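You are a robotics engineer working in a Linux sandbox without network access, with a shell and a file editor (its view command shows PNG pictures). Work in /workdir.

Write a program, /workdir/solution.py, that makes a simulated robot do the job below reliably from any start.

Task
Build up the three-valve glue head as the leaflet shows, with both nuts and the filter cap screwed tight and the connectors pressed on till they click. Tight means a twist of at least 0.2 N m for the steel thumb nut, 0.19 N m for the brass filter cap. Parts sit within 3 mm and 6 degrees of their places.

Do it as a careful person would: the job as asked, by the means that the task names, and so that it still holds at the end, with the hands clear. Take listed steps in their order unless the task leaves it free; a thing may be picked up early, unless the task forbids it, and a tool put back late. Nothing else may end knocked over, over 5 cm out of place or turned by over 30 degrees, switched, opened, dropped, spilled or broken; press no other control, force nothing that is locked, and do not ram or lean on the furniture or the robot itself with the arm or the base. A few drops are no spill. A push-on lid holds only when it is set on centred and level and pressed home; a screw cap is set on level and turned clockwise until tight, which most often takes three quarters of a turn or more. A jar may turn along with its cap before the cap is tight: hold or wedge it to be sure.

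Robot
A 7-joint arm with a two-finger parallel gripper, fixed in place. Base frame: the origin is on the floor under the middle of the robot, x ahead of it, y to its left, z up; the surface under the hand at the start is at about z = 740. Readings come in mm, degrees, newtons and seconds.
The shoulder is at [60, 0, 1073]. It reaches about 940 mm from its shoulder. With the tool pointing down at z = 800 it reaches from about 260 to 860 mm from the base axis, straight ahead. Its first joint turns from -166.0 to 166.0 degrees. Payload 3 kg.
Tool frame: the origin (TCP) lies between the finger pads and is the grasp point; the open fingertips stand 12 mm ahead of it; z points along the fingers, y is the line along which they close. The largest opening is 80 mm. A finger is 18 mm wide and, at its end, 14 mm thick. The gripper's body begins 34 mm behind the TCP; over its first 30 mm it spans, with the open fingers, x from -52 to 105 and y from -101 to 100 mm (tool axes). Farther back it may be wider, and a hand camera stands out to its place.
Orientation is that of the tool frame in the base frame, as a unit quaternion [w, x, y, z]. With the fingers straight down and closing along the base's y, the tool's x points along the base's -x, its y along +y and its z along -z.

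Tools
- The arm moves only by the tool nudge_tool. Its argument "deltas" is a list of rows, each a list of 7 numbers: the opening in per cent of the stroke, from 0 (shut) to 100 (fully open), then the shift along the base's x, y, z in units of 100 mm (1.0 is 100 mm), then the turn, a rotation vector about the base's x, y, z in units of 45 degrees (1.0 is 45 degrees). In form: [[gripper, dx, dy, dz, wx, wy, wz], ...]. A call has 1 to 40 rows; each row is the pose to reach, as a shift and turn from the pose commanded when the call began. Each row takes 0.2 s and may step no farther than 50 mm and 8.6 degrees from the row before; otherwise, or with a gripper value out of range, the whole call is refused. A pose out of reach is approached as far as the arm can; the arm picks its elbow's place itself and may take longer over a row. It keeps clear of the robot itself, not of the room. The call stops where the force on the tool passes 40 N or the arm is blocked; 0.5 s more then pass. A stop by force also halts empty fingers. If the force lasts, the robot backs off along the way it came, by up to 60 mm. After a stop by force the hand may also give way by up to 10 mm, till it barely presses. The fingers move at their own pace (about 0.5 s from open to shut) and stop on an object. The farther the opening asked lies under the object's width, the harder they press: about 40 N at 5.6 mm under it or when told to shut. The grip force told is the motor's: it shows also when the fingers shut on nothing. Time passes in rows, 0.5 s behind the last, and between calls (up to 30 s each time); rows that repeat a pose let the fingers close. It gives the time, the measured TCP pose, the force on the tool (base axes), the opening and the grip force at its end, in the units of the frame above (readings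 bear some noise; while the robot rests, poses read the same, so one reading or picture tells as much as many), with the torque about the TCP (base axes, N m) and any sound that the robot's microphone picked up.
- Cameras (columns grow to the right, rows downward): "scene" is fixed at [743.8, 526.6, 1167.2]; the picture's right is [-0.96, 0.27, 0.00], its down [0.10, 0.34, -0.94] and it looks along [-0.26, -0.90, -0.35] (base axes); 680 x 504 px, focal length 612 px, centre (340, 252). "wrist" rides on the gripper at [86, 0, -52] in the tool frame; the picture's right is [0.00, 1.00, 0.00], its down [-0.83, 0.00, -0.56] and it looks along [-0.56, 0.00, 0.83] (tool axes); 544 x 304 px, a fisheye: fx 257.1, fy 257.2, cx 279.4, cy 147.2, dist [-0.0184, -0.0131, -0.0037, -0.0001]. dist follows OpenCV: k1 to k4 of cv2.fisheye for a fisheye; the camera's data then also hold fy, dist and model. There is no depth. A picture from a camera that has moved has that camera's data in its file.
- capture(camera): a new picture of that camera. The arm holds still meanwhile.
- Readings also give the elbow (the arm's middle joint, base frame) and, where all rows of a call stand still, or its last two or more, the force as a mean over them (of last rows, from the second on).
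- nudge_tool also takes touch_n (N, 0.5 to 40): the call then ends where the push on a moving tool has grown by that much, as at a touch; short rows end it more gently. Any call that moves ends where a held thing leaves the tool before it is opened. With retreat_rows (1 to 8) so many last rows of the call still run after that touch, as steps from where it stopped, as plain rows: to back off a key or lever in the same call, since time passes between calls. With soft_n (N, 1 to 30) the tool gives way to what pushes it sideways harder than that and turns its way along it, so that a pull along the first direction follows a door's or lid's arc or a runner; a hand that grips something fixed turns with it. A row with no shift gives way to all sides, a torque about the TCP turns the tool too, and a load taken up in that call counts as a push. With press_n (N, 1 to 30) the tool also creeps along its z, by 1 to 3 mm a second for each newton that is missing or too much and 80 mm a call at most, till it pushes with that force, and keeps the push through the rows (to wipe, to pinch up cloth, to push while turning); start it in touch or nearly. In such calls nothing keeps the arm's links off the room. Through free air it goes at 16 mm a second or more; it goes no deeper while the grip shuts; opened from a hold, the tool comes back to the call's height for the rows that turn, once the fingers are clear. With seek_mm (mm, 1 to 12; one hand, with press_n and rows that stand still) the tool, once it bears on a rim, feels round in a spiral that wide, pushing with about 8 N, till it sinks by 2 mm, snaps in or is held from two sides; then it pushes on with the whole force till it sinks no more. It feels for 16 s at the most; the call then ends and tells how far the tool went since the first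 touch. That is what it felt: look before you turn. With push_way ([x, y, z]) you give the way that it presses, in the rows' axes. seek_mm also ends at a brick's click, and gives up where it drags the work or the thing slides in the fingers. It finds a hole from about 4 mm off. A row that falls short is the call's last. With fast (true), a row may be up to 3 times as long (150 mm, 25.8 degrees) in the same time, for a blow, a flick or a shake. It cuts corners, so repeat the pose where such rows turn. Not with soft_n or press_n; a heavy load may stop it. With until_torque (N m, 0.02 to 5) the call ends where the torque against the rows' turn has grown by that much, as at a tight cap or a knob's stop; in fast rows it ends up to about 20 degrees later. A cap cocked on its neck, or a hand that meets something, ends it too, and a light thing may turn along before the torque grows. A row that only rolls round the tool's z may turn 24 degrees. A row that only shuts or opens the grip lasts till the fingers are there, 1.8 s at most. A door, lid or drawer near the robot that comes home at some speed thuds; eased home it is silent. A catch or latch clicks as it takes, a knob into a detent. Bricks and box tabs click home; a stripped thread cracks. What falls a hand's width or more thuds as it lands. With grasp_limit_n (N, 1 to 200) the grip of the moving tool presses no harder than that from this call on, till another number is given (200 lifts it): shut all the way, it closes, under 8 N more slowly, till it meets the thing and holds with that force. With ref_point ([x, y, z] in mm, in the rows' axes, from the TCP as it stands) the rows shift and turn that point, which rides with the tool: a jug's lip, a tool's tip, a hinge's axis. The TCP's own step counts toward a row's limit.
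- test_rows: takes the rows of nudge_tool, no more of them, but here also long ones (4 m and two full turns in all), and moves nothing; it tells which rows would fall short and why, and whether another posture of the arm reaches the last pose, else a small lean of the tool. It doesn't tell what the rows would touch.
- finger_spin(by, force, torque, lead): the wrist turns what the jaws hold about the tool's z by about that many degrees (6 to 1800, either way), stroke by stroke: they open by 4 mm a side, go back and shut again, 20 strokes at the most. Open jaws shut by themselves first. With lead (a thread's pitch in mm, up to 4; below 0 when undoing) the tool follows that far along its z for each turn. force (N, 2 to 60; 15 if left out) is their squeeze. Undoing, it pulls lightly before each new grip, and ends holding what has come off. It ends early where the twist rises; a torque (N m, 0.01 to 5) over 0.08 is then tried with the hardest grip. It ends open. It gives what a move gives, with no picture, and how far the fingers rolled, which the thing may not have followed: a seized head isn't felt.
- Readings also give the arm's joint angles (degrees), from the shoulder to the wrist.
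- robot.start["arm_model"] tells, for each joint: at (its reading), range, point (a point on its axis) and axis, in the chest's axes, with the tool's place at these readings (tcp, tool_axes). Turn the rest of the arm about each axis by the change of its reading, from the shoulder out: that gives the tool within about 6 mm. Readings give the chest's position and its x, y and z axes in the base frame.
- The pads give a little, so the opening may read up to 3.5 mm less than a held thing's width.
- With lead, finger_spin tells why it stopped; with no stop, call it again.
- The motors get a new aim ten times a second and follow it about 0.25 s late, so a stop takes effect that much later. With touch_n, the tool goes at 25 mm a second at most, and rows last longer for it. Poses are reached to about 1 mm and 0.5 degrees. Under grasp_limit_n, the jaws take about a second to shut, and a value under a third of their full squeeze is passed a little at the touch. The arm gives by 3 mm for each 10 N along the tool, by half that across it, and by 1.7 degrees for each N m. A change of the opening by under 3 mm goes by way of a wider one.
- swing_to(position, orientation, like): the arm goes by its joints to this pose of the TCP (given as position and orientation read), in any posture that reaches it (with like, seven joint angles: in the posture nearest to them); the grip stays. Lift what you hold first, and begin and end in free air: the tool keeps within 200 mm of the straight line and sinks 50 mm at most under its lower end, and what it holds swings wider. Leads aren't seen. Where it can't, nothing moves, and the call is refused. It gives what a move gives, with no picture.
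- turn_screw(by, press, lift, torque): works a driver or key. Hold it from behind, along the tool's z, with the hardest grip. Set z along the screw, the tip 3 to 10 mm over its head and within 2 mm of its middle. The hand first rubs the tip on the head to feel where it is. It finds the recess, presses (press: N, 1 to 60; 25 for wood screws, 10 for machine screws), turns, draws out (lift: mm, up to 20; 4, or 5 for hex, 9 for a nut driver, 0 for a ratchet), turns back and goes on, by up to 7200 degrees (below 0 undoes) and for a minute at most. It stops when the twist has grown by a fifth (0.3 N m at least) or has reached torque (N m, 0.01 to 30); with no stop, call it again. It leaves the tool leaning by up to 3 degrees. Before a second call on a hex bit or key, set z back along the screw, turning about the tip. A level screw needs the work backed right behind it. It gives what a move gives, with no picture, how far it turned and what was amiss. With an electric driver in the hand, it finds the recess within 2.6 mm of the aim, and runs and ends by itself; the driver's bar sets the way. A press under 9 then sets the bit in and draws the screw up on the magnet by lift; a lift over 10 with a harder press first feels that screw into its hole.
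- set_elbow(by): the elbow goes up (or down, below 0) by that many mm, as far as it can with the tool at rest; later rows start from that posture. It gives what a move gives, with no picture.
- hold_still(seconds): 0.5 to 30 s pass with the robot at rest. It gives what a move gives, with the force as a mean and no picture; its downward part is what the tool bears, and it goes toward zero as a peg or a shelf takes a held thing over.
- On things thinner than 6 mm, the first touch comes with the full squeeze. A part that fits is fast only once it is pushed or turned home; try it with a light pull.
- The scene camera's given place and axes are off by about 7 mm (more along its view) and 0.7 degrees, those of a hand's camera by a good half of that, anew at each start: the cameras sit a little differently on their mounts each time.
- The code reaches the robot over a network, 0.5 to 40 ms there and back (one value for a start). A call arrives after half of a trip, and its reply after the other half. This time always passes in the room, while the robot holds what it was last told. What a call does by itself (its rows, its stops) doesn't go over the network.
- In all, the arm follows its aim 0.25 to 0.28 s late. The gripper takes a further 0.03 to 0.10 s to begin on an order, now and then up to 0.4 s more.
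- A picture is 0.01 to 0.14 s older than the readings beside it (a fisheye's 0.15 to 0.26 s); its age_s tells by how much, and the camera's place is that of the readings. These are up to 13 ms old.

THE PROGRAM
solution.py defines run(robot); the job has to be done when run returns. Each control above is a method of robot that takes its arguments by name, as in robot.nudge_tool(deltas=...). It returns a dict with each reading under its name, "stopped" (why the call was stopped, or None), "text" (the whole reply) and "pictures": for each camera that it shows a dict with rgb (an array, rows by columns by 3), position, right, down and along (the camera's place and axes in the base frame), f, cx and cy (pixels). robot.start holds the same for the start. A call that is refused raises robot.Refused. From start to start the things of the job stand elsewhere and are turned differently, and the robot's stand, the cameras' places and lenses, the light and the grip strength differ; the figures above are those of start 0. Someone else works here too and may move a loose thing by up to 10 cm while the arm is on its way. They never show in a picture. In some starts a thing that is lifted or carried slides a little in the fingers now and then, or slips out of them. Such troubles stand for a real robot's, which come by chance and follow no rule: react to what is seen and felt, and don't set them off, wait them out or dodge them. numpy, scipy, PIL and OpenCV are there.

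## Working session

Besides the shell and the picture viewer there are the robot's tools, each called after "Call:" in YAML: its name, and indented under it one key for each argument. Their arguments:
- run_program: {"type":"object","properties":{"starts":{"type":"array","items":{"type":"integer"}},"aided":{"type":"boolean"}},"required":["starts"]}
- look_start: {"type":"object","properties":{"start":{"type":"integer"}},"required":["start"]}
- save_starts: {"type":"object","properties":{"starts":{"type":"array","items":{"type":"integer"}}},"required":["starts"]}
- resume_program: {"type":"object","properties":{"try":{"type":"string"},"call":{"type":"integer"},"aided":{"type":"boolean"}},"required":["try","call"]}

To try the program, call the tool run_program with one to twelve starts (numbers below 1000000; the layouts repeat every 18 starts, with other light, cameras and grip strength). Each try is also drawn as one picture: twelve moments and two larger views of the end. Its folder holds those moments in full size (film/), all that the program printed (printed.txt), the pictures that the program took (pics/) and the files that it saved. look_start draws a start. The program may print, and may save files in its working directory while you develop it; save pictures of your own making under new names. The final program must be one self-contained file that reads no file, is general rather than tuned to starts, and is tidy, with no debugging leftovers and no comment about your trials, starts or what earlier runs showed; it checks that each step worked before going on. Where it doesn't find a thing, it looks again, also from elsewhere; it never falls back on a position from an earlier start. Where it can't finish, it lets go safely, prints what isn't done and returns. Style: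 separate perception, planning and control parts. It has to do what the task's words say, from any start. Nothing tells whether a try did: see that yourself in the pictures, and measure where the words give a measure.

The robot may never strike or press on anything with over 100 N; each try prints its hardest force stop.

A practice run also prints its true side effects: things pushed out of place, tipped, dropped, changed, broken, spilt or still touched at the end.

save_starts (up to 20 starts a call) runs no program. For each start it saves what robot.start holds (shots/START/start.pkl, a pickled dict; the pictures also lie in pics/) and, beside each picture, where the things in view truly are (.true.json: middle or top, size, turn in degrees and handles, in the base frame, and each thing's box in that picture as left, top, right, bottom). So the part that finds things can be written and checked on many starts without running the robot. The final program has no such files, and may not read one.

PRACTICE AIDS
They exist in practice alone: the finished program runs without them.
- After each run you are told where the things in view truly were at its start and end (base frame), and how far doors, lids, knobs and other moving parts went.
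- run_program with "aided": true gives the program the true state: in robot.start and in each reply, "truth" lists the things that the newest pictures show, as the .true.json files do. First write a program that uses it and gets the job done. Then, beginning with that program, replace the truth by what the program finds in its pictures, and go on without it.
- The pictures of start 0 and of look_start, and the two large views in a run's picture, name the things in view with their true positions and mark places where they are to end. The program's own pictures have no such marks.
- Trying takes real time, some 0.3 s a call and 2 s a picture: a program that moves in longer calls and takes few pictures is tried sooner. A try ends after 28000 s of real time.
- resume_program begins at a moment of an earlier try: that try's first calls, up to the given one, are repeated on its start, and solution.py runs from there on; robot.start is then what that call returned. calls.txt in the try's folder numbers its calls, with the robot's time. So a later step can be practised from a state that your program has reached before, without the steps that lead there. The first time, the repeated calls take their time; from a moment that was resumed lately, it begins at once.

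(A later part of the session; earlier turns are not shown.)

View /workdir/view/m.png

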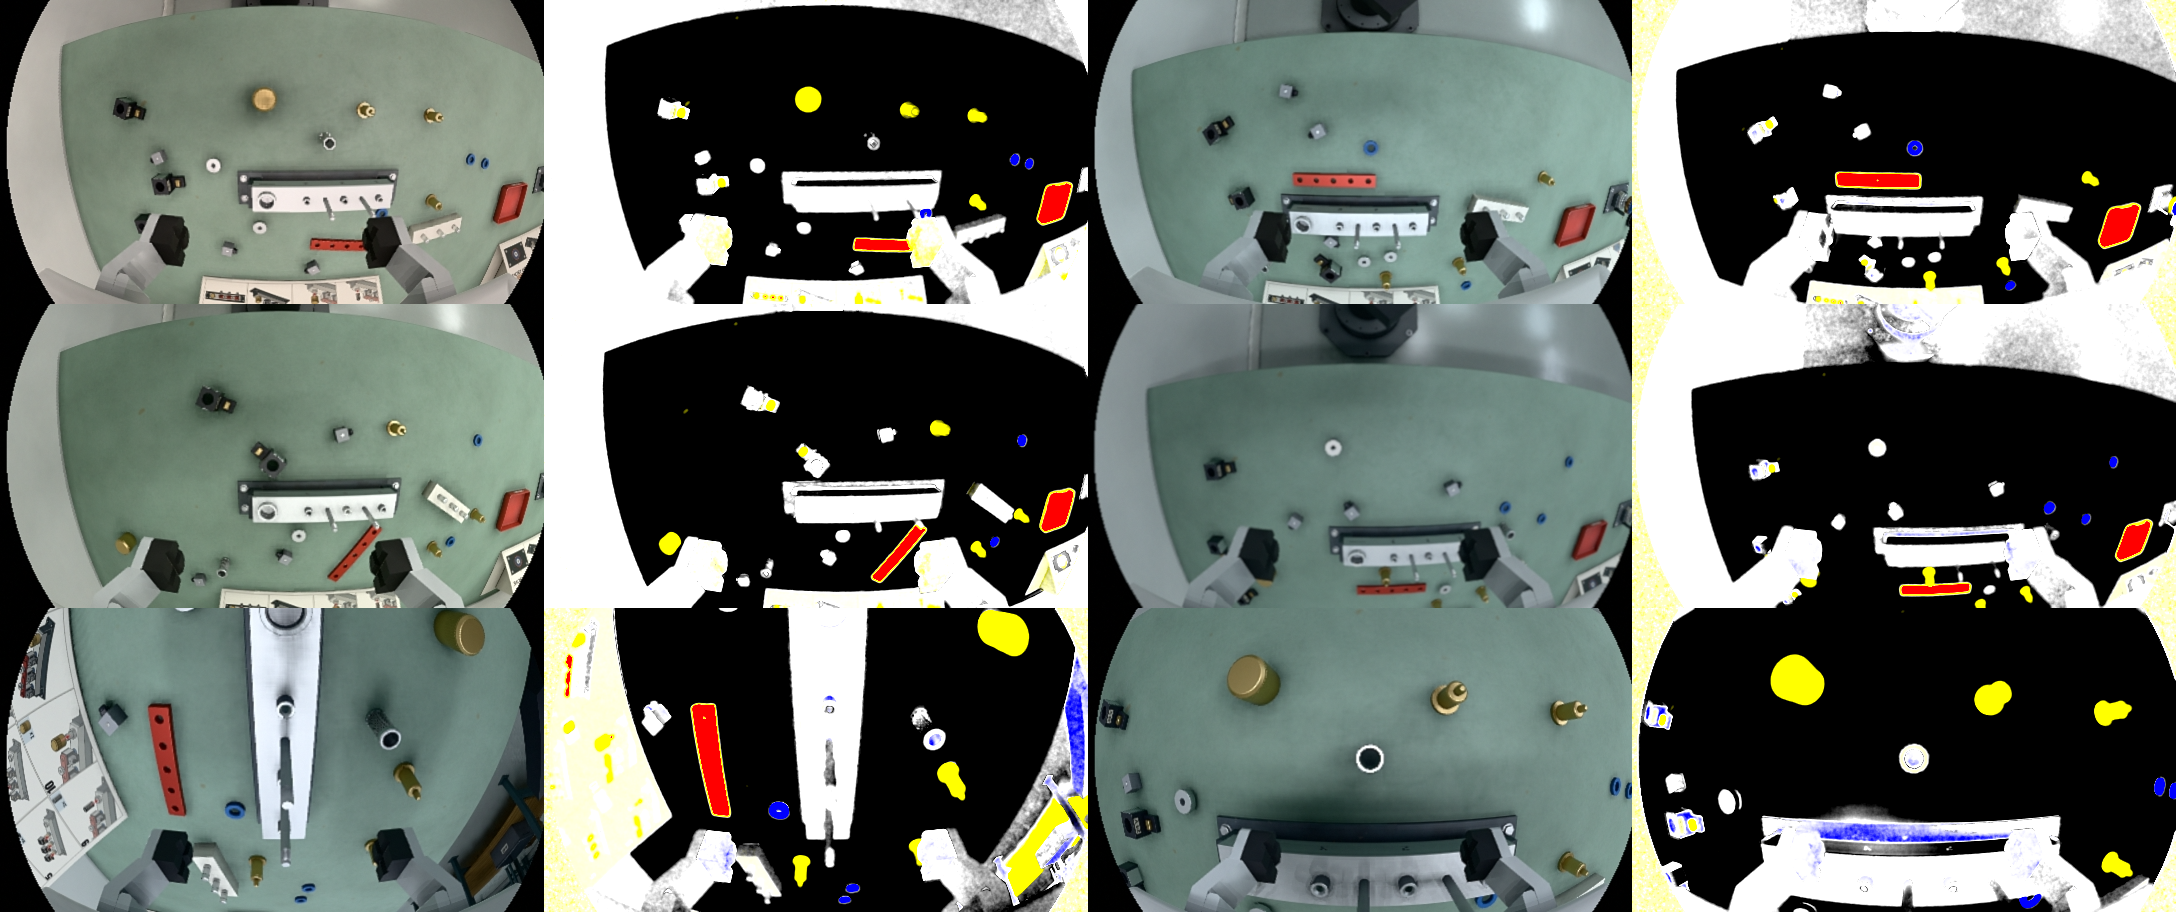

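```bash
cd /workdir; ls; ls dev runs; cat dev/p1_core.py dev/p2_kit.py
```

```text
dev
pics
runs
shots
solution.py
start0
view
dev:
B0.pkl
B1.pkl
__pycache__
base.py
cal0.py
cal1.py
cal2.py
col0.py
crop.py
d_head.py
fit0.py
geo.py
model0.py
mont.py
p1_core.py
p2_kit.py
p3_view.py
p3b_find.py
t1.py
x0.npy
x_arm.py
x_head.py

runs:
002_start1
003_start0
004_start0
005_start0
006_start0
007_start0
008_start0
009_start0
010_start0
011_start0
012_start0
013_start0
014_start0
015_start0
016_start0
017_start18
017_start19
017_start20
017_start21
017_start22
017_start23
"""Builds the three-valve glue head of the leaflet.

Lengths are in mm, angles in degrees, forces in N; poses are 4x4 matrices in the base frame.
The parts of this file: geometry, the models of the kit, perception, planning, control, the job.
"""
import itertools

import cv2
import numpy as np
from scipy import ndimage
from scipy.spatial.transform import Rotation

# ----------------------------------------------------------------------------------------------
# Geometry
# ----------------------------------------------------------------------------------------------

X, Y, Z = np.eye(3)


def unit(v):
    v = np.asarray(v, float)
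    return v / (np.linalg.norm(v, axis=-1, keepdims=True) + 1e-12)


def shift(x=0.0, y=0.0, z=0.0):
    pose = np.eye(4)
    pose[:3, 3] = x, y, z
    return pose


def turn(axis, degrees):
    pose = np.eye(4)
    pose[:3, :3] = Rotation.from_rotvec(np.asarray(axis, float) * degrees, degrees=True).as_matrix()
    return pose


def inverse(pose):
    out = np.eye(4)
    out[:3, :3] = pose[:3, :3].T
    out[:3, 3] = -pose[:3, 3] @ pose[:3, :3]
    return out


def apply(pose, points):
    return np.asarray(points, float) @ pose[:3, :3].T + pose[:3, 3]


def nudged(pose, twist):
    """The pose after a shift and a turn (six numbers) in its own axes."""
    return pose @ shift(*twist[:3]) @ turn(twist[3:], 1.0)


def twist_of(pose):
    return np.r_[pose[:3, 3], Rotation.from_matrix(pose[:3, :3]).as_rotvec(degrees=True)]


def gap(a, b):
    """Shift and rotation vector, in base axes, that lead from pose a to pose b."""
    spin = Rotation.from_matrix(b[:3, :3] @ a[:3, :3].T).as_rotvec(degrees=True)
    return b[:3, 3] - a[:3, 3], spin


def between(a, b, share):
    move, spin = gap(a, b)
    pose = turn(spin, share) @ a
    pose[:3, 3] = a[:3, 3] + move * share
    return pose


def yaw_of(pose):
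    return float(np.degrees(np.arctan2(pose[1, 0], pose[0, 0])))


def angle_between(a, b):
    return float(np.degrees(np.arccos(np.clip(unit(a) @ unit(b), -1, 1))))


def wrap(degrees, period=360.0):
    return (degrees + period / 2) % period - period / 2


def distance(a, b):
    return float(np.linalg.norm(a[:3, 3] - b[:3, 3]))


class Solid:
    """A convex body: its bounding planes, its corners and sample points on its edges.

    An edge sample is a row of point, tangent and the normals of the two faces that meet there.
    """
    SIDES = 12

    def __init__(self, planes=None, corners=None, edges=None, mantle=None):
        self.planes = planes
        self.corners = corners
        self.edges = np.zeros((0, 4, 3)) if edges is None else edges
        self.mantle = mantle


def box(x0, x1, y0, y1, z0, z1, step=3.0, edges='all'):
    low, high = np.array([x0, y0, z0], float), np.array([x1, y1, z1], float)
    planes = np.array([[*a, h] for a, h in zip(np.eye(3), high)]
                      + [[*-a, -l] for a, l in zip(np.eye(3), low)])
    samples = []
    for along in range(3):
        a, b = [k for k in range(3) if k != along]
        count = max(2, int((high[along] - low[along]) / step))
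        for sa, sb in itertools.product((-1, 1), repeat=2):
            if edges == 'none' or (edges == 'top' and (b, sb) != (2, 1)):
                continue
            rows = np.zeros((count, 4, 3))
            rows[:, 0, along] = np.linspace(low[along], high[along], count + 2)[1:-1]
            rows[:, 0, a] = high[a] if sa > 0 else low[a]
            rows[:, 0, b] = high[b] if sb > 0 else low[b]
            rows[:, 1, along], rows[:, 2, a], rows[:, 3, b] = 1, sa, sb
            samples.append(rows)
    corners = np.array(list(itertools.product((x0, x1), (y0, y1), (z0, z1))), float)
    return Solid(np.resize(planes, (Solid.SIDES + 2, 4)), corners,
                 np.concatenate(samples) if samples else None)


def spokes(count):
    angles = (np.arange(count) + 0.5) * 2 * np.pi / count
    return np.stack([np.cos(angles), np.sin(angles), 0 * angles], 1)


def circle_samples(radius, z, face, wall, frame):
    out = spokes(int(np.clip(2.2 * radius, 10, 36)))
    rows = np.stack([radius * out + z * Z, np.cross(Z, out), face * Z + 0 * out,
                     out if wall else face * Z + 0 * out], 1) @ frame[:3, :3].T
    rows[:, 0] += frame[:3, 3]
    return rows


def rod(radius, z0, z1, frame=np.eye(4), rims=(True, True), sides=True):
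    """A cylinder along the z of its frame; rims and sides tell which outlines show in pictures."""
    out = spokes(Solid.SIDES)
    normals = np.vstack([out, Z, -Z]) @ frame[:3, :3].T
    offsets = np.r_[np.full(Solid.SIDES, radius * np.cos(np.pi / Solid.SIDES)), z1, -z0]
    corners = apply(frame, np.vstack([radius * spokes(16) + z * Z for z in (z0, z1)]))
    samples = [circle_samples(radius, z, face, True, frame)
               for z, face, shown in zip((z0, z1), (-1, 1), rims) if shown]
    return Solid(np.c_[normals, offsets + normals @ frame[:3, 3]], corners,
                 np.concatenate(samples) if samples else None,
                 (frame, radius, z0, z1) if sides else None)


def rim(radius, z, frame=np.eye(4), face=1):
    """The edge of a hole or a spot on a flat face."""
    return Solid(edges=circle_samples(radius, z, face, False, frame))


class Shape:
    """A rigid thing made of convex solids."""

    def __init__(self, *solids):
        self.solids = [s for s in solids if s.planes is not None]
        self.planes = np.array([s.planes for s in self.solids])
        self.corners = np.vstack([s.corners for s in self.solids])
        self.edges = np.concatenate([s.edges for s in solids])
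        self.mantles = [s.mantle for s in solids if s.mantle]
        self.middle = (self.corners.min(0) + self.corners.max(0)) / 2
        self.radius = np.linalg.norm(self.corners - self.middle, axis=1).max()

    def outline(self, eye):
        """Points and tangents of the edges that face the eye, in the shape's own frame."""
        facing = np.einsum('nkj,nj->nk', self.edges[:, 2:], unit(eye - self.edges[:, 0])).max(1) > 0.02
        points, tangents = [self.edges[facing, 0]], [self.edges[facing, 1]]
        for frame, radius, z0, z1 in self.mantles:
            level = apply(inverse(frame), eye) * (1, 1, 0)
            near = radius / (np.linalg.norm(level) + 1e-9)
            if near < 0.8:
                heights = np.linspace(z0, z1, max(2, int((z1 - z0) / 2.5)) + 2)[1:-1, None] * Z
                for side in (-1, 1):
                    foot = near * unit(level) + side * np.sqrt(1 - near ** 2) * np.cross(Z, unit(level))
                    points.append(apply(frame, radius * foot + heights))
                    tangents.append(np.tile(frame[:3, 2], (len(heights), 1)))
        return np.vstack(points), np.vstack(tangents)

    def hides(self, eye, points, margin=-0.25):
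        """Which points lie behind this shape (grown by margin), all in the shape's own frame."""
        sight = eye - points
        length = np.linalg.norm(sight, axis=1)
        sight = sight / length[:, None]
        along = ((self.middle - points) * sight).sum(1)
        aside = np.linalg.norm(self.middle - points - along[:, None] * sight, axis=1)
        near = np.flatnonzero((aside < self.radius + abs(margin)) & (along > -self.radius))
        hidden = np.zeros(len(points), bool)
        if len(near):
            normals = self.planes[..., :3].reshape(-1, 3).T
            slack = self.planes[..., 3].ravel() + margin - points[near] @ normals
            rate = sight[near] @ normals + 1e-9
            size = (len(near), *self.planes.shape[:2])
            cross = (slack / rate).reshape(size)
            leaving = (rate > 0).reshape(size)
            enter = np.where(leaving, 0, cross).max(2).clip(0)
            leave = np.minimum(np.where(leaving, cross, np.inf).min(2), length[near, None])
            hidden[near] = (leave > enter + 0.05).any(1)
        return hidden

    def clearance(self, points):
        """About how far the points (own frame) are from the shape; below 0 inside it."""
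        heights = np.einsum('nj,skj->nsk', points, self.planes[..., :3]) - self.planes[..., 3]
        return heights.max(2).min(1)


class Body:
    """A shape at a pose."""

    def __init__(self, kind, pose, shape=None):
        self.kind = kind
        self.pose = pose
        self.shape = shape or SHAPES[kind]

    @property
    def place(self):
        return self.pose[:3, 3]

    @property
    def middle(self):
        return apply(self.pose, self.shape.middle)

    def hides(self, eye, points, margin=-0.25):
        back = inverse(self.pose)
        return self.shape.hides(apply(back, eye), apply(back, points), margin)

# ----------------------------------------------------------------------------------------------
# The kit and the hand
#
# A part's frame has its origin in the middle of its foot, with z up as it is fitted. The manifold's
# origin is on the table under valve 2, with x toward the filter port and y away from its front.
# ----------------------------------------------------------------------------------------------

TABLE = 740.0
VALVES = (-65.0, 0.0, 65.0)
STUDS = (-32.5, 32.5)
PORT = 132.0
RACK_SLOTS = (-45.0, 0.0, 45.0)
GLAND = shift(z=14) @ turn(X, 90)

SHAPES = {
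    'manifold': Shape(
        box(-93, 157, -23, 23, 32, 56.3, edges='top'), box(-93, 157, -20, 20, 0, 32, edges='none'),
        box(-124, 188, -34.5, 34.5, 0, 3, step=6),
        *[rod(3.9, 56, 126.3, shift(x), rims=(False, True)) for x in STUDS],
        *[rod(6.3, 56, 68, shift(x)) for x in VALVES], *[rim(3.5, 68, shift(x)) for x in VALVES],
        rod(15.6, 56, 68, shift(PORT)), rim(11.4, 68, shift(PORT))),
    'seal': Shape(rod(12.9, 0, 8), rim(7.4, 8)),
    'plunger': Shape(rod(6, 25, 48.5, rims=(True, False)), rod(4.4, 48.5, 49.5, rims=(False, True), sides=False),
                     rod(1.5, 0, 25, rims=(False, False), sides=False)),
    'tube': Shape(rod(13.7, 0, 6.1), rod(9.4, 6, 39.4), rod(3.9, 39.4, 48, rims=(True, False)),
                  rod(1.8, 48, 50.8, rims=(False, True), sides=False)),
    'coil': Shape(box(-16.8, 16.8, -16.8, 16.8, 0, 34.1), rim(10.1, 34.1), box(-10.8, 10.8, -42.7, -16.8, 0, 9.9),
                  box(-6.1, 6.1, -34.7, -27.3, 9.9, 15.8, step=2)),
    'bar': Shape(box(-78.9, 78.9, -11.9, 11.9, 0, 9.8), *[rim(5.1, 9.8, shift(x)) for x in VALVES],
                 *[rim(4.7, 9.8, shift(x)) for x in STUDS]),
    'nut': Shape(rod(13.4, 5.7, 15.2), rim(4.1, 15.2), rod(8.6, 0, 5.7, rims=(True, False))),
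    'connector': Shape(box(-10.7, 10.7, -10.7, 10.7, 0, 23.9), rod(6.5, 10.7, 17, GLAND, rims=(False, False)),
                       rod(5, 17, 20.5, GLAND, rims=(False, True))),
    'filter': Shape(rod(10.4, 0, 46.2), rim(7.9, 46.2)),
    'cap': Shape(rod(19.9, 0, 39.8), rod(16.6, 39.8, 43, rims=(False, True), sides=False)),
    'rack': Shape(box(-69.2, 69.2, -18, 18, 0, 28.6)),
}


def hand_shape(width):
    """The fingers and the underside of the gripper, a little too large, as they hide things."""
    solids = [box(-24, 24, -102, 102, -100, -32, edges='none')]
    for side in (1, -1):
        solids.append(box(-10.5, 10.5, *sorted([side * (width / 2 - 1.5), side * (width / 2 + 16)]), -14, 13.5,
                          edges='none'))
        solids.append(box(-12, 12, *sorted([side * width / 2, side * (width / 2 + 28)]), -40, -10, edges='none'))
    return Shape(*solids)
```

```bash
cd /workdir; cat dev/p3_view.py dev/p3b_find.py dev/d_head.py dev/t1.py
```

```text
# ----------------------------------------------------------------------------------------------
# Perception: cameras and the fitting of shapes to edges
# ----------------------------------------------------------------------------------------------


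class Mount:
    """How the hand camera really sits, as a correction of the place that is told for it."""

    def __init__(self):
        self.correction = np.eye(4)
        self.zoom = 1.0


class View:
    """A picture with its camera and, for the hand camera, the state of the hand."""
    FIELD = np.radians(58)

    def __init__(self, picture, mount=None, tool=None, width=80.0):
        left, _, right = np.linalg.svd(np.array([picture[k] for k in ('right', 'down', 'along')], float).T)
        self.told = shift(*picture['position'])
        self.told[:3, :3] = left @ right
        self.mount = mount or Mount()
        self.wobble = np.eye(4)
        self.focal = np.array([picture['f'], picture.get('fy', picture['f'])], float)
        self.centre = np.array([picture['cx'], picture['cy']], float)
        self.dist = np.array(picture['dist']) if picture.get('model') == 'fisheye' else None
        self.image = np.asarray(picture['rgb'])[..., :3].astype(np.float32)
        self.tool = tool
        self.fingers = [] if tool is None else [Body('hand', tool, hand_shape(width))]

    @property
    def pose(self):
        return self.told @ self.mount.correction @ self.wobble

    @property
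    def eye(self):
        return self.pose[:3, 3]

    def bend(self, angle):
        k, square = self.dist, angle * angle
        return 1 + square * (k[0] + square * (k[1] + square * (k[2] + square * k[3])))

    def pixels(self, local):
        side = np.hypot(local[..., 0], local[..., 1]) + 1e-9
        if self.dist is None:
            scale = 1 / np.maximum(local[..., 2], 1e-3)
        else:
            angle = np.minimum(np.arctan2(side, local[..., 2]), 1.3)
            scale = angle * self.bend(angle) / side
        return local[..., :2] * scale[..., None] * self.focal * self.mount.zoom + self.centre

    def project(self, points):
        return self.pixels(apply(inverse(self.pose), points))

    def rays(self, pixels):
        flat = (np.asarray(pixels, float) - self.centre) / self.focal / self.mount.zoom
        side = np.linalg.norm(flat, axis=-1, keepdims=True) + 1e-9
        angle = np.arctan(side) if self.dist is None else np.minimum(side, 1.15)
        if self.dist is not None:
            for _ in range(6):
                angle = np.minimum(side, 1.15) / self.bend(angle)
        return np.concatenate([flat / side * np.sin(angle), np.cos(angle)], -1) @ self.pose[:3, :3].T

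    def on_level(self, pixels, z):
        rays = self.rays(pixels)
        return self.eye + rays * ((z - self.eye[2]) / np.minimum(rays[..., 2:], -1e-3))

    def frames(self, pixels, border=3):
        height, width = self.image.shape[:2]
        inside = ((pixels >= border) & (pixels <= (width - 1 - border, height - 1 - border))).all(-1)
        if self.dist is not None:
            inside &= np.linalg.norm((pixels - self.centre) / self.focal, axis=-1) < self.FIELD
        return inside

    def sees(self, points, others=()):
        seen = self.frames(self.project(points))
        for body in (*self.fingers, *others):
            index = np.flatnonzero(seen)
            if len(index):
                seen[index] = ~body.hides(self.eye, points[index])
        return seen


def sample(image, pixels, how=cv2.INTER_LINEAR):
    pixels = np.asarray(pixels, np.float32)
    grid = pixels if pixels.ndim == 3 else pixels[None]
    values = cv2.remap(image, grid[..., 0], grid[..., 1], how, borderMode=cv2.BORDER_REPLICATE)
    return values if pixels.ndim == 3 else values[0]


def match_edges(view, body, others, span):
    """Seeks the picture's edge across each visible outline point of the body, up to span pixels off.

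    Gives the points, the edge normals in the picture, the offsets found and their weights.
    """
    eye = view.eye
    local, tangents = body.shape.outline(apply(inverse(body.pose), eye))
    points = apply(body.pose, local)
    seen = view.sees(points, [body] + [o for o in others if o is not body])
    if not seen.any():
        return np.zeros((0, 3)), np.zeros((0, 2)), np.zeros(0), np.zeros(0)
    points, tangents = points[seen], tangents[seen] @ body.pose[:3, :3].T
    pixels = view.project(points)
    along = unit(view.project(points + 0.1 * tangents) - pixels)
    across = np.stack([along[:, 1], -along[:, 0]], 1)
    steps = np.arange(-span - 1, span + 1.01, 0.25)
    line = pixels[:, None] + steps[:, None] * across[:, None]
    profile = sum(sample(view.image, line + k * along[:, None], cv2.INTER_CUBIC) for k in (-1, 0, 1)) / 3
    slope = np.linalg.norm(profile[:, 4:] - profile[:, :-4], axis=2)
    steps = steps[3:-3]
    before, here, after = slope[:, :-2], slope[:, 1:-1], slope[:, 2:]
    merit = np.sqrt(np.minimum(here, 90)) * np.exp(-(steps / span) ** 2) * ((here >= before) & (here >= after))
    pick = np.arange(len(points)), merit.argmax(1)
    curve = np.minimum(before[pick] - 2 * here[pick] + after[pick], -1e-6)
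    offsets = steps[pick[1]] + 0.125 * np.clip((before[pick] - after[pick]) / curve, -1, 1)
    weights = np.clip((here[pick] - 5) / 20, 0, 1) * (merit[pick] > 0)
    return points, across, offsets, weights


def edge_rates(view, frame, points, across):
    """How far the edges move in the picture as the points follow a twist of the frame."""
    pixels = view.project(points)
    pull = np.stack([((view.project(points + 0.02 * axis) - pixels) * across).sum(1) / 0.02
                     for axis in frame[:3, :3].T], 1)
    return np.c_[pull, np.cross(apply(inverse(frame), points), pull) * np.pi / 180]


def trust(offsets, weights, span):
    return weights / (1 + (offsets / max(0.45, 0.3 * span)) ** 2) ** 2 / 0.5 ** 2


def fit(body, views, doubt, others=(), spans=(4, 3, 2, 1.5)):
    """Moves the body till its outline lies on the edges of the views.

    doubt: how unsure its pose is, as six standard deviations in its own axes.
    Gives the share of the outline that found an edge.
    """
    first, stiffness = body.pose, np.diag(1 / np.maximum(doubt, 1e-3) ** 2)
    share = 0.0
    for span in spans:
        found = [(view, *match_edges(view, body, others, span)) for view in views]
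        found = [f for f in found if len(f[1])]
        if sum(len(f[1]) for f in found) < 8:
            return 0.0
        rates = np.vstack([edge_rates(view, body.pose, points, across) for view, points, across, _, _ in found])
        offsets, weights = (np.concatenate([f[k] for f in found]) for k in (3, 4))
        drift, step = twist_of(inverse(first) @ body.pose), np.zeros(6)
        for width in (2 * span, span, span):
            weighed = rates.T * trust(offsets - rates @ step, weights, width)
            step = np.linalg.solve(weighed @ rates + stiffness, weighed @ offsets - stiffness @ drift)
        body.pose = nudged(body.pose, step)
        share = float(np.mean(weights * np.exp(-((offsets - rates @ step) / 0.9) ** 2)))
    return share


def calibrate(views, bodies, doubts, spans=(4, 3, 2, 1.5, 1.5)):
    """Fits the camera's mount together with the bodies and the small pose errors of each view."""
    mount = views[0].mount
    sigma = np.r_[3, 3, 3, 0.5, 0.5, 0.5, ZOOM_DOUBT, np.ravel(doubts), np.tile(WOBBLE, len(views))]
    stiffness = np.diag(1 / np.maximum(sigma, 1e-4) ** 2)
    firsts = [b.pose for b in bodies]
    for span in spans:
        blocks = []
        for (v, view), (b, body) in itertools.product(enumerate(views), enumerate(bodies)):
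            points, across, offsets, weights = match_edges(view, body, bodies, span)
            if len(points):
                rates = np.zeros((len(points), len(sigma)))
                at = 7 + 6 * (len(bodies) + v)
                rates[:, :6] = rates[:, at:at + 6] = -edge_rates(view, view.pose, points, across)
                rates[:, 6] = ((view.project(points) - view.centre) * across).sum(1)
                rates[:, 7 + 6 * b:13 + 6 * b] = edge_rates(view, body.pose, points, across)
                blocks.append((rates, offsets, weights))
        rates, offsets, weights = (np.concatenate(part) for part in zip(*blocks))
        drift = np.concatenate([twist_of(mount.correction), [mount.zoom - 1]]
                               + [twist_of(inverse(f) @ b.pose) for f, b in zip(firsts, bodies)]
                               + [twist_of(view.wobble) for view in views])
        step = np.zeros(len(sigma))
        for width in (2 * span, span, span):
            weighed = rates.T * trust(offsets - rates @ step, weights, width) / 4
            step = np.linalg.solve(weighed @ rates + stiffness, weighed @ offsets - stiffness @ drift)
        mount.correction, mount.zoom = nudged(mount.correction, step[:6]), mount.zoom + step[6]
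        twists = step[7:].reshape(-1, 6)
        for body, twist in zip(bodies, twists):
            body.pose = nudged(body.pose, twist)
        for view, twist in zip(views, twists[len(bodies):]):
            view.wobble = nudged(view.wobble, twist)
    return float(np.mean(weights * np.exp(-((offsets - rates @ step) / 0.9) ** 2)))

# ----------------------------------------------------------------------------------------------
# Perception: colours, silhouettes and the search for things
# ----------------------------------------------------------------------------------------------


def ramp(values, zero, one):
    return np.clip((values - zero) / (one - zero), 0, 1)


def colour_maps(image, valid):
    """For each material, how much each pixel looks like it (0 to 1), judged against the green table top."""
    logs = np.log(cv2.GaussianBlur(image, (0, 0), 0.6) + 12)
    tones = np.dstack([logs[..., 0] - logs[..., 1], logs[..., 2] - logs[..., 1], logs[..., 1]])
    lit = tones[valid & (image[..., 1] > 45)]
    counts, reds, blues = np.histogram2d(lit[:, 0], lit[:, 1], 70, [(-0.6, 0.1), (-0.5, 0.2)])
    greenish = np.add.outer(reds[1:], blues[1:]) < -0.16
    peak = np.unravel_index(np.argmax(ndimage.gaussian_filter(counts * greenish, 1.5)), counts.shape)
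    ground = np.array([reds[peak[0]] + 0.005, blues[peak[1]] + 0.005])
    plain = (valid & (np.abs(tones[..., :2] - ground).max(2) < 0.05)).astype(np.float32)
    usual = np.r_[ground, np.median(tones[plain > 0, 2]) if plain.any() else 4.8]
    spread = lambda values: cv2.resize(cv2.GaussianBlur(values[::4, ::4], (0, 0), 5), image.shape[1::-1])
    local = (spread(tones * plain[..., None]) + 0.02 * usual) / (spread(plain)[..., None] + 0.02)
    red, blue, light = np.moveaxis((tones - local).astype(np.float32), 2, 0)
    maps = {'red': ramp(red, 0.45, 0.7) * ramp(red + blue, 0.3, 0.55),
            'blue': ramp(blue - red, 0.2, 0.45) * ramp(blue, 0.12, 0.3)}
    maps['brass'] = ramp(red - blue, 0.1, 0.3) * (1 - maps['red'])
    pale = np.maximum(ramp(red + blue, 0.04, 0.16), ramp(np.abs(light + 0.1), 0.45, 0.8))
    maps['grey'] = pale * (1 - np.max(list(maps.values()), 0))
    maps['thing'] = np.max(list(maps.values()), 0)
    maps['white'] = maps['thing'] * ramp(light, -0.1, 0.15)
    maps['light'] = light
    return maps
import pickle,glob,json,time,sys
for _f in ('p1_core','p2_kit','p3_view','p3b_find'): exec(compile(open('/workdir/dev/%s.py'%_f).read(),_f,'exec'))
np.set_printoptions(precision=2,suppress=True,linewidth=200)
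ZOOM_DOUBT=0.01; WOBBLE=[.15,.15,.15,.04,.04,.04]
def mkview(f,mount=None):
    r=pickle.load(open(f,'rb'));T=shift(*r['p']);T[:3,:3]=r['R']
    v=View(r['pic'],mount,T,r['width']);v.name=f;return v
def overlay(view,bodies,sc=2,crop=None,others=None):
    im=cv2.resize(view.image.astype(np.uint8)[:,:,::-1],None,fx=sc,fy=sc,interpolation=cv2.INTER_CUBIC)
    for b in bodies:
        pts=match_edges(view,b,bodies if others is None else others,2)[0]
        if len(pts):
            for u in view.project(pts): cv2.circle(im,tuple(np.round(((u+.5)*sc-.5)*4).astype(int)),3,(0,0,255) if b.kind!='bar' else (0,255,255),-1,cv2.LINE_AA,2)
    if crop is not None:
        u=view.project(crop[0]);h=crop[1]
        im=cv2.copyMakeBorder(im,*[int(h*sc)]*4,cv2.BORDER_CONSTANT)
        x,y=np.round(np.clip(u,0,view.image.shape[1::-1])*sc).astype(int);im=im[y:y+2*int(h*sc),x:x+2*int(h*sc)]
    return im
def grid(ims,cols,out='/workdir/view/m.png'):
    h=max(i.shape[0] for i in ims); w=max(i.shape[1] for i in ims)
    m=np.zeros(((len(ims)+cols-1)//cols*h,cols*w,3),np.uint8)
    for k,i in enumerate(ims): m[k//cols*h:k//cols*h+i.shape[0],k%cols*w:k%cols*w+i.shape[1]]=i
    cv2.imwrite(out,m)
exec(open('d_head.py').read())
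ims=[]
for f in ['017_start18/over1','017_start19/over2','017_start20/over0','017_start21/over2','005_start0/c3','005_start0/filt_0_0']:
    v=mkview('../runs/'+f+'.pkl');h,w=v.image.shape[:2]
    m=colour_maps(v.image,v.frames(np.dstack(np.meshgrid(np.arange(w),np.arange(h)))))
    c=np.dstack([m['grey']+m['blue'],m['grey']+m['brass'],m['grey']+m['red']+m['brass']]).clip(0,1)*255
    ims+=[v.image[:,:,::-1].astype(np.uint8),c.astype(np.uint8)]
grid(ims,4)
```

```bash
cd /workdir; cat dev/x_arm.py dev/x_head.py; cat solution.py; cat dev/mont.py dev/crop.py
```

```text
DOWN = np.diag([-1.0, 1.0, -1.0, 1.0])
class Arm:
    def __init__(self, robot):
        self.robot = robot
        self.reading = robot.start
        self.aim = self.pose
        self.opening = float(self.reading['width'])
        self.verbose=False
    @property
    def pose(self):
        w, x, y, z = self.reading['orientation']
        pose = shift(*self.reading['position'])
        pose[:3, :3] = Rotation.from_quat([x, y, z, w]).as_matrix()
        return pose
    @property
    def width(self): return float(self.reading['width'])
    def send(self, poses, **options):
        rows = []
        for pose in poses:
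            move, spin = gap(self.aim, pose)
            rows.append([float(v) for v in (np.clip(self.opening / 0.8,0,100), *move / 100, *spin / 45)])
        self.reading = self.robot.nudge_tool(deltas=rows, **options)
        self.aim = self.pose@shift(*-(np.array(self.reading['wrist_force'])@self.pose[:3,:3])*(.15,.15,.3)) if self.reading['stopped'] or 'press_n' in options or 'soft_n' in options else poses[-1]
        return not self.reading['stopped']
    def line(self, start, goal, step=45.0, angle=8.0):
        move, spin = gap(start, goal)
        count = int(max(1, np.ceil(np.linalg.norm(move) / step), np.ceil(np.linalg.norm(spin) / angle)))
        return [between(start, goal, k / count) for k in range(1, count + 1)]
    def move(self, *goals, step=45.0, angle=8.0, rest=0, **options):
        poses=[self.aim]
        for g in goals: poses+=self.line(poses[-1],g,step,angle)
        poses=poses[1:]+[poses[-1]]*rest
        for k in range(0,len(poses),20 if len(poses)>40 else 40):
            if not self.send(poses[k:k+(20 if len(poses)>40 else 40)],**options): 
                print('  STOP',self.reading['stopped']);return False
        return True
    def grip(self,opening,rows=1,**options):
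        self.opening=opening
        return self.send([self.aim]*rows,**options)
    def view(self,mount,name=None):
        pic=self.robot.capture(camera='wrist')['pictures']['wrist']
        if name:
            import pickle
            pickle.dump(dict(pic=dict(pic),p=self.pose[:3,3],R=self.pose[:3,:3],width=self.width,joints=self.reading['joint angles']),open(name+'.pkl','wb'))
            cv2.imwrite(name+'.png',pic['rgb'][:,:,::-1])
        return View(pic,mount,self.pose,self.width)
    def say(self,tag,frame=np.eye(4)):
        r=self.reading
        print(tag,'p',apply(inverse(frame),r['position']).round(1),'F',r['wrist_force'],'T',r['torque'],'w',r['width'],'ff',r['finger_force'],'t',r['t'],'|',' / '.join(l for l in r['text'].split('\n') if not l.startswith(('t:','position','orientation','wrist_force','torque','width','finger_force','joint','elbow','chest','truth')))[:400])
for _f in ('p1_core','p2_kit','p3_view','x_arm'): exec(open('/workdir/dev/%s.py'%_f).read())
import pickle
np.set_printoptions(precision=2,suppress=True,linewidth=200)
ZOOM_DOUBT=0.01; WOBBLE=[.15,.15,.15,.04,.04,.04]
_B,_D,_mc,_z=pickle.load(open('/workdir/dev/B1.pkl','rb'))
MOUNT=Mount();MOUNT.correction=_mc
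B=[Body(k,p) for k,p in _B]+[Body('connector',shift(601+5*np.sin(np.radians(14)),-502+5*np.cos(np.radians(14)),740)@turn(Z,-14))]
MAN=B[0].pose
def of(kind): return [b for b in B if b.kind==kind]
def high(p,z=930):
    q=p.copy();q[2,3]=z;return q
def tool(frame,z,yaw): return frame@shift(z=z)@turn(Z,yaw)@DOWN
def j7(p):
    return -wrap(yaw_of(p@DOWN)-np.degrees(np.arctan2(p[1,3],p[0,3]-60))-45)-45
def best_yaw(frame,yaws): return min(yaws,key=lambda y:abs(j7(tool(frame,0,y))+20))
def travel(a,goal,**kw):
    m=high(a.aim);n=high(goal)
    mids=[]
    if abs(j7(m)-j7(n))>150:
        az=lambda p:np.degrees(np.arctan2(p[1,3],p[0,3]-60))
        c=between(m,n,.5);c=shift(*c[:3,3])@turn(Z,az(c)-(j7(m)+j7(n))/2)@DOWN;mids=[c]
    return a.move(m,*mids,n,goal,**kw)
def settle(a,goal,tol=.45,tries=6):
    a.move(goal,rest=3)
    for k in range(tries):
        e=goal[:3,3]-a.pose[:3,3]
        if np.hypot(*e[:2])<tol: break
        a.move(shift(*(e*[.8,.8,0]))@a.aim,rest=1)
    return k,e
def pick(a,grip,opening,force=200,hover=40):
    a.opening=opening
    travel(a,shift(z=hover)@grip,rest=3);print('aim error',a.pose[:3,3]-a.aim[:3,3]);a.aim=a.pose
    a.move(shift(z=6)@grip,step=25);print('settle',settle(a,grip))
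    a.grip(0,grasp_limit_n=force,rows=3);a.say('gripped',shift(z=740))
    return a.pose
def hand_hull(width):
    s=[box(-19,19,-101,101,-50,-34,edges='none'),box(-32,32,-102,102,-110,-50,edges='none'),box(-52,-19,-16,16,-80,-44,edges='none'),
       box(74,112,-13,13,-90,-47,edges='none'),box(31,80,-8,8,-105,-60,edges='none'),rod(55,-330,-105)]
    for g in (1,-1):
        s.append(box(-9,9,*sorted([g*width/2,g*(width/2+14.5)]),-8,12,edges='none'))
        s.append(box(-10.5,10.5,*sorted([g*width/2,g*(width/2+26.5)]),-34,-8,edges='none'))
    return Shape(*s)
def cloud(bodies): return np.vstack([apply(b.pose,np.vstack([b.shape.corners,b.shape.edges[:,0]])) for b in bodies])
def room(pose,width,pts): 
    p=apply(inverse(pose),pts);p=p[np.linalg.norm(p,axis=1)<170]
    return hand_hull(width).clearance(p).min() if len(p) else 99
def choose(b,gz,yaws,op):
    pts=np.vstack([cloud([o for o in B if o is not b]),[np.array([760,-420,740])*u+np.array([462,-705,740])*(1-u)+np.array([127,-127,260])*v for u in np.linspace(0,1,40) for v in np.linspace(0,1,30)]])
    sc=[(min(room(tool(b.pose,gz,y),op,pts),12)-abs(j7(tool(b.pose,gz,y))+20)/60,y) for y in yaws]
    return max(sc)[1]
def relocate(a,b):
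    a.move(high(a.aim,880),rest=2)
    v=a.view(MOUNT);o=a.robot.capture(camera='scene')
    t=min([t for t in o['truth'] if b.kind in t['name']],key=lambda t:np.linalg.norm(np.array(t['centre'])-b.middle));print('truth',t)
    b.pose=shift(*t['centre'][:2],b.place[2])@turn(Z,t['yaw'])@shift(y=dict(coil=13,connector=5).get(b.kind,0))
    print(fit(b,[v],[2,2,0,0,0,5]),b.place)
def take(a,b,gz,yaws,op,force):
    while True:
        gy=choose(b,gz,yaws,op);g=tool(b.pose,gz,gy)
        got=pick(a,g,op,force)
        hold=inverse(got)@b.pose;hold[1,3]=0
        a.move(shift(z=60)@a.aim,step=15,rest=3);a.say('lifted')
        if a.reading['finger_force']>3 and a.width>5: return hold,gy
        a.grip(op);relocate(a,b)
def put(a,b,seat,hold,mouth,opening,name,touch=5,release=True):
    goal=seat@inverse(hold)
    assert travel(a,shift(z=mouth+3)@goal)
    print('settle',settle(a,shift(z=mouth+3)@goal))
    a.view(MOUNT,name+'_hover')
    a.move(shift(z=-mouth-3-3)@a.aim,step=4,touch_n=touch)
    a.say('down',MAN);print('   part at',twist_of(inverse(seat)@a.pose@hold))
    b.pose=seat
    if release:
        a.grip(opening,rows=2)
        a.move(shift(z=45)@a.aim,step=20,rest=2)
        a.view(MOUNT,name+'_after')
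import time
def screw(a,axis,z0,lead,w,light,turns,half=120):
    done=0;t0=time.time()
    az=np.degrees(np.arctan2(axis[1,3],axis[0,3]-60))
    def at(j,z): return shift(axis[0,3],axis[1,3],z)@turn(Z,az-j)@DOWN
    j=j7(a.aim);z=a.pose[2,3]
    def roll(j0,j1,z0,z1,step,**kw):
        n=int(np.ceil(abs(j1-j0)/step));base=a.aim
        for lo in range(0,n,int(170/step)):
            poses=[shift(z=(z1-z0)*k/n)@base@turn(Z,(j1-j0)*k/n) for k in range(lo+1,min(n,lo+int(170/step))+1)]
            if not a.send(poses,**kw): return False
        return True
    while done<turns*360:
        hi=-45+half
        if hi-j>30:
            a.grip(0,grasp_limit_n=light)
            y0=a.reading['joint angles'][6]
            ok=roll(j,hi,0,-lead*(hi-j)/360,20,until_torque=0.12);a.say('  turn',MAN)
            done+=a.reading['joint angles'][6]-y0;z-=lead*(a.reading['joint angles'][6]-y0)/360
            j=j7(a.aim)
            if not ok: break
        a.grip(w+9)
        roll(j,-45-half,0,0,23);j=-45-half
        a.aim=a.pose;settle(a,at(j,z),tol=.7,tries=2)
    print('run down',done,round(time.time()-t0,1),'s')
    a.grip(w+9);a.aim=a.pose;roll(j,-45-half,0,0,23);a.aim=a.pose;settle(a,at(-45-half,z),tol=.7,tries=2)
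    a.grip(0,grasp_limit_n=200,rows=2)
    for n in range(12):
        a.send([a.aim@turn(Z,k) for k in (2,4,6,8,8,8)],until_torque=.4);a.say('  tighten',MAN);print(a.reading['joint angles'][6])
        if a.reading['torque'][2]>.45: break
    a.grip(w+9,rows=2);a.aim=a.pose
exec(open('/workdir/dev/x_head.py').read())
def run(robot):
    a=Arm(robot)
    for k,az in enumerate((0,-45,45)):
        a.move(turn(Z,az)@shift(470,0,1110)@turn(Y,22)@DOWN,rest=3)
        a.view(None,f'over{k}')
    print(a.reading['joint angles'])
import sys,cv2,numpy as np
out=sys.argv[1]; cols=int(sys.argv[2]); sc=float(sys.argv[3])
ims=[cv2.imread(f) for f in sys.argv[4:]]
ims=[cv2.resize(i,None,fx=sc,fy=sc,interpolation=cv2.INTER_CUBIC) for i in ims]
h=max(i.shape[0] for i in ims); w=max(i.shape[1] for i in ims)
rows=(len(ims)+cols-1)//cols
m=np.zeros((rows*h,cols*w,3),np.uint8)
for k,i in enumerate(ims):
    m[k//cols*h:k//cols*h+i.shape[0],k%cols*w:k%cols*w+i.shape[1]]=i
    cv2.putText(m,sys.argv[4+k].split('/')[-1][:-4],(k%cols*w+3,k//cols*h+14),0,0.5,(0,255,255),1)
cv2.imwrite(out,m)
import sys,cv2,numpy as np
out=sys.argv[1]; cols=int(sys.argv[2]); sc=float(sys.argv[3]); x0,y0,x1,y1=map(int,sys.argv[4].split(','))
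fs=sys.argv[5:]
ims=[cv2.imread(f)[y0:y1,x0:x1] for f in fs]
ims=[cv2.resize(i,None,fx=sc,fy=sc,interpolation=cv2.INTER_CUBIC) for i in ims]
ims=[(255*(i/255.)**.8).astype(np.uint8) for i in ims]
h=max(i.shape[0] for i in ims); w=max(i.shape[1] for i in ims)
rows=(len(ims)+cols-1)//cols
m=np.zeros((rows*h,cols*w,3),np.uint8)
for k,i in enumerate(ims):
    m[k//cols*h:k//cols*h+i.shape[0],k%cols*w:k%cols*w+i.shape[1]]=i
    cv2.putText(m,fs[k].split('/')[-1][:-4],(k%cols*w+3,k//cols*h+14),0,0.5,(0,255,255),1)
cv2.imwrite(out,m)
```

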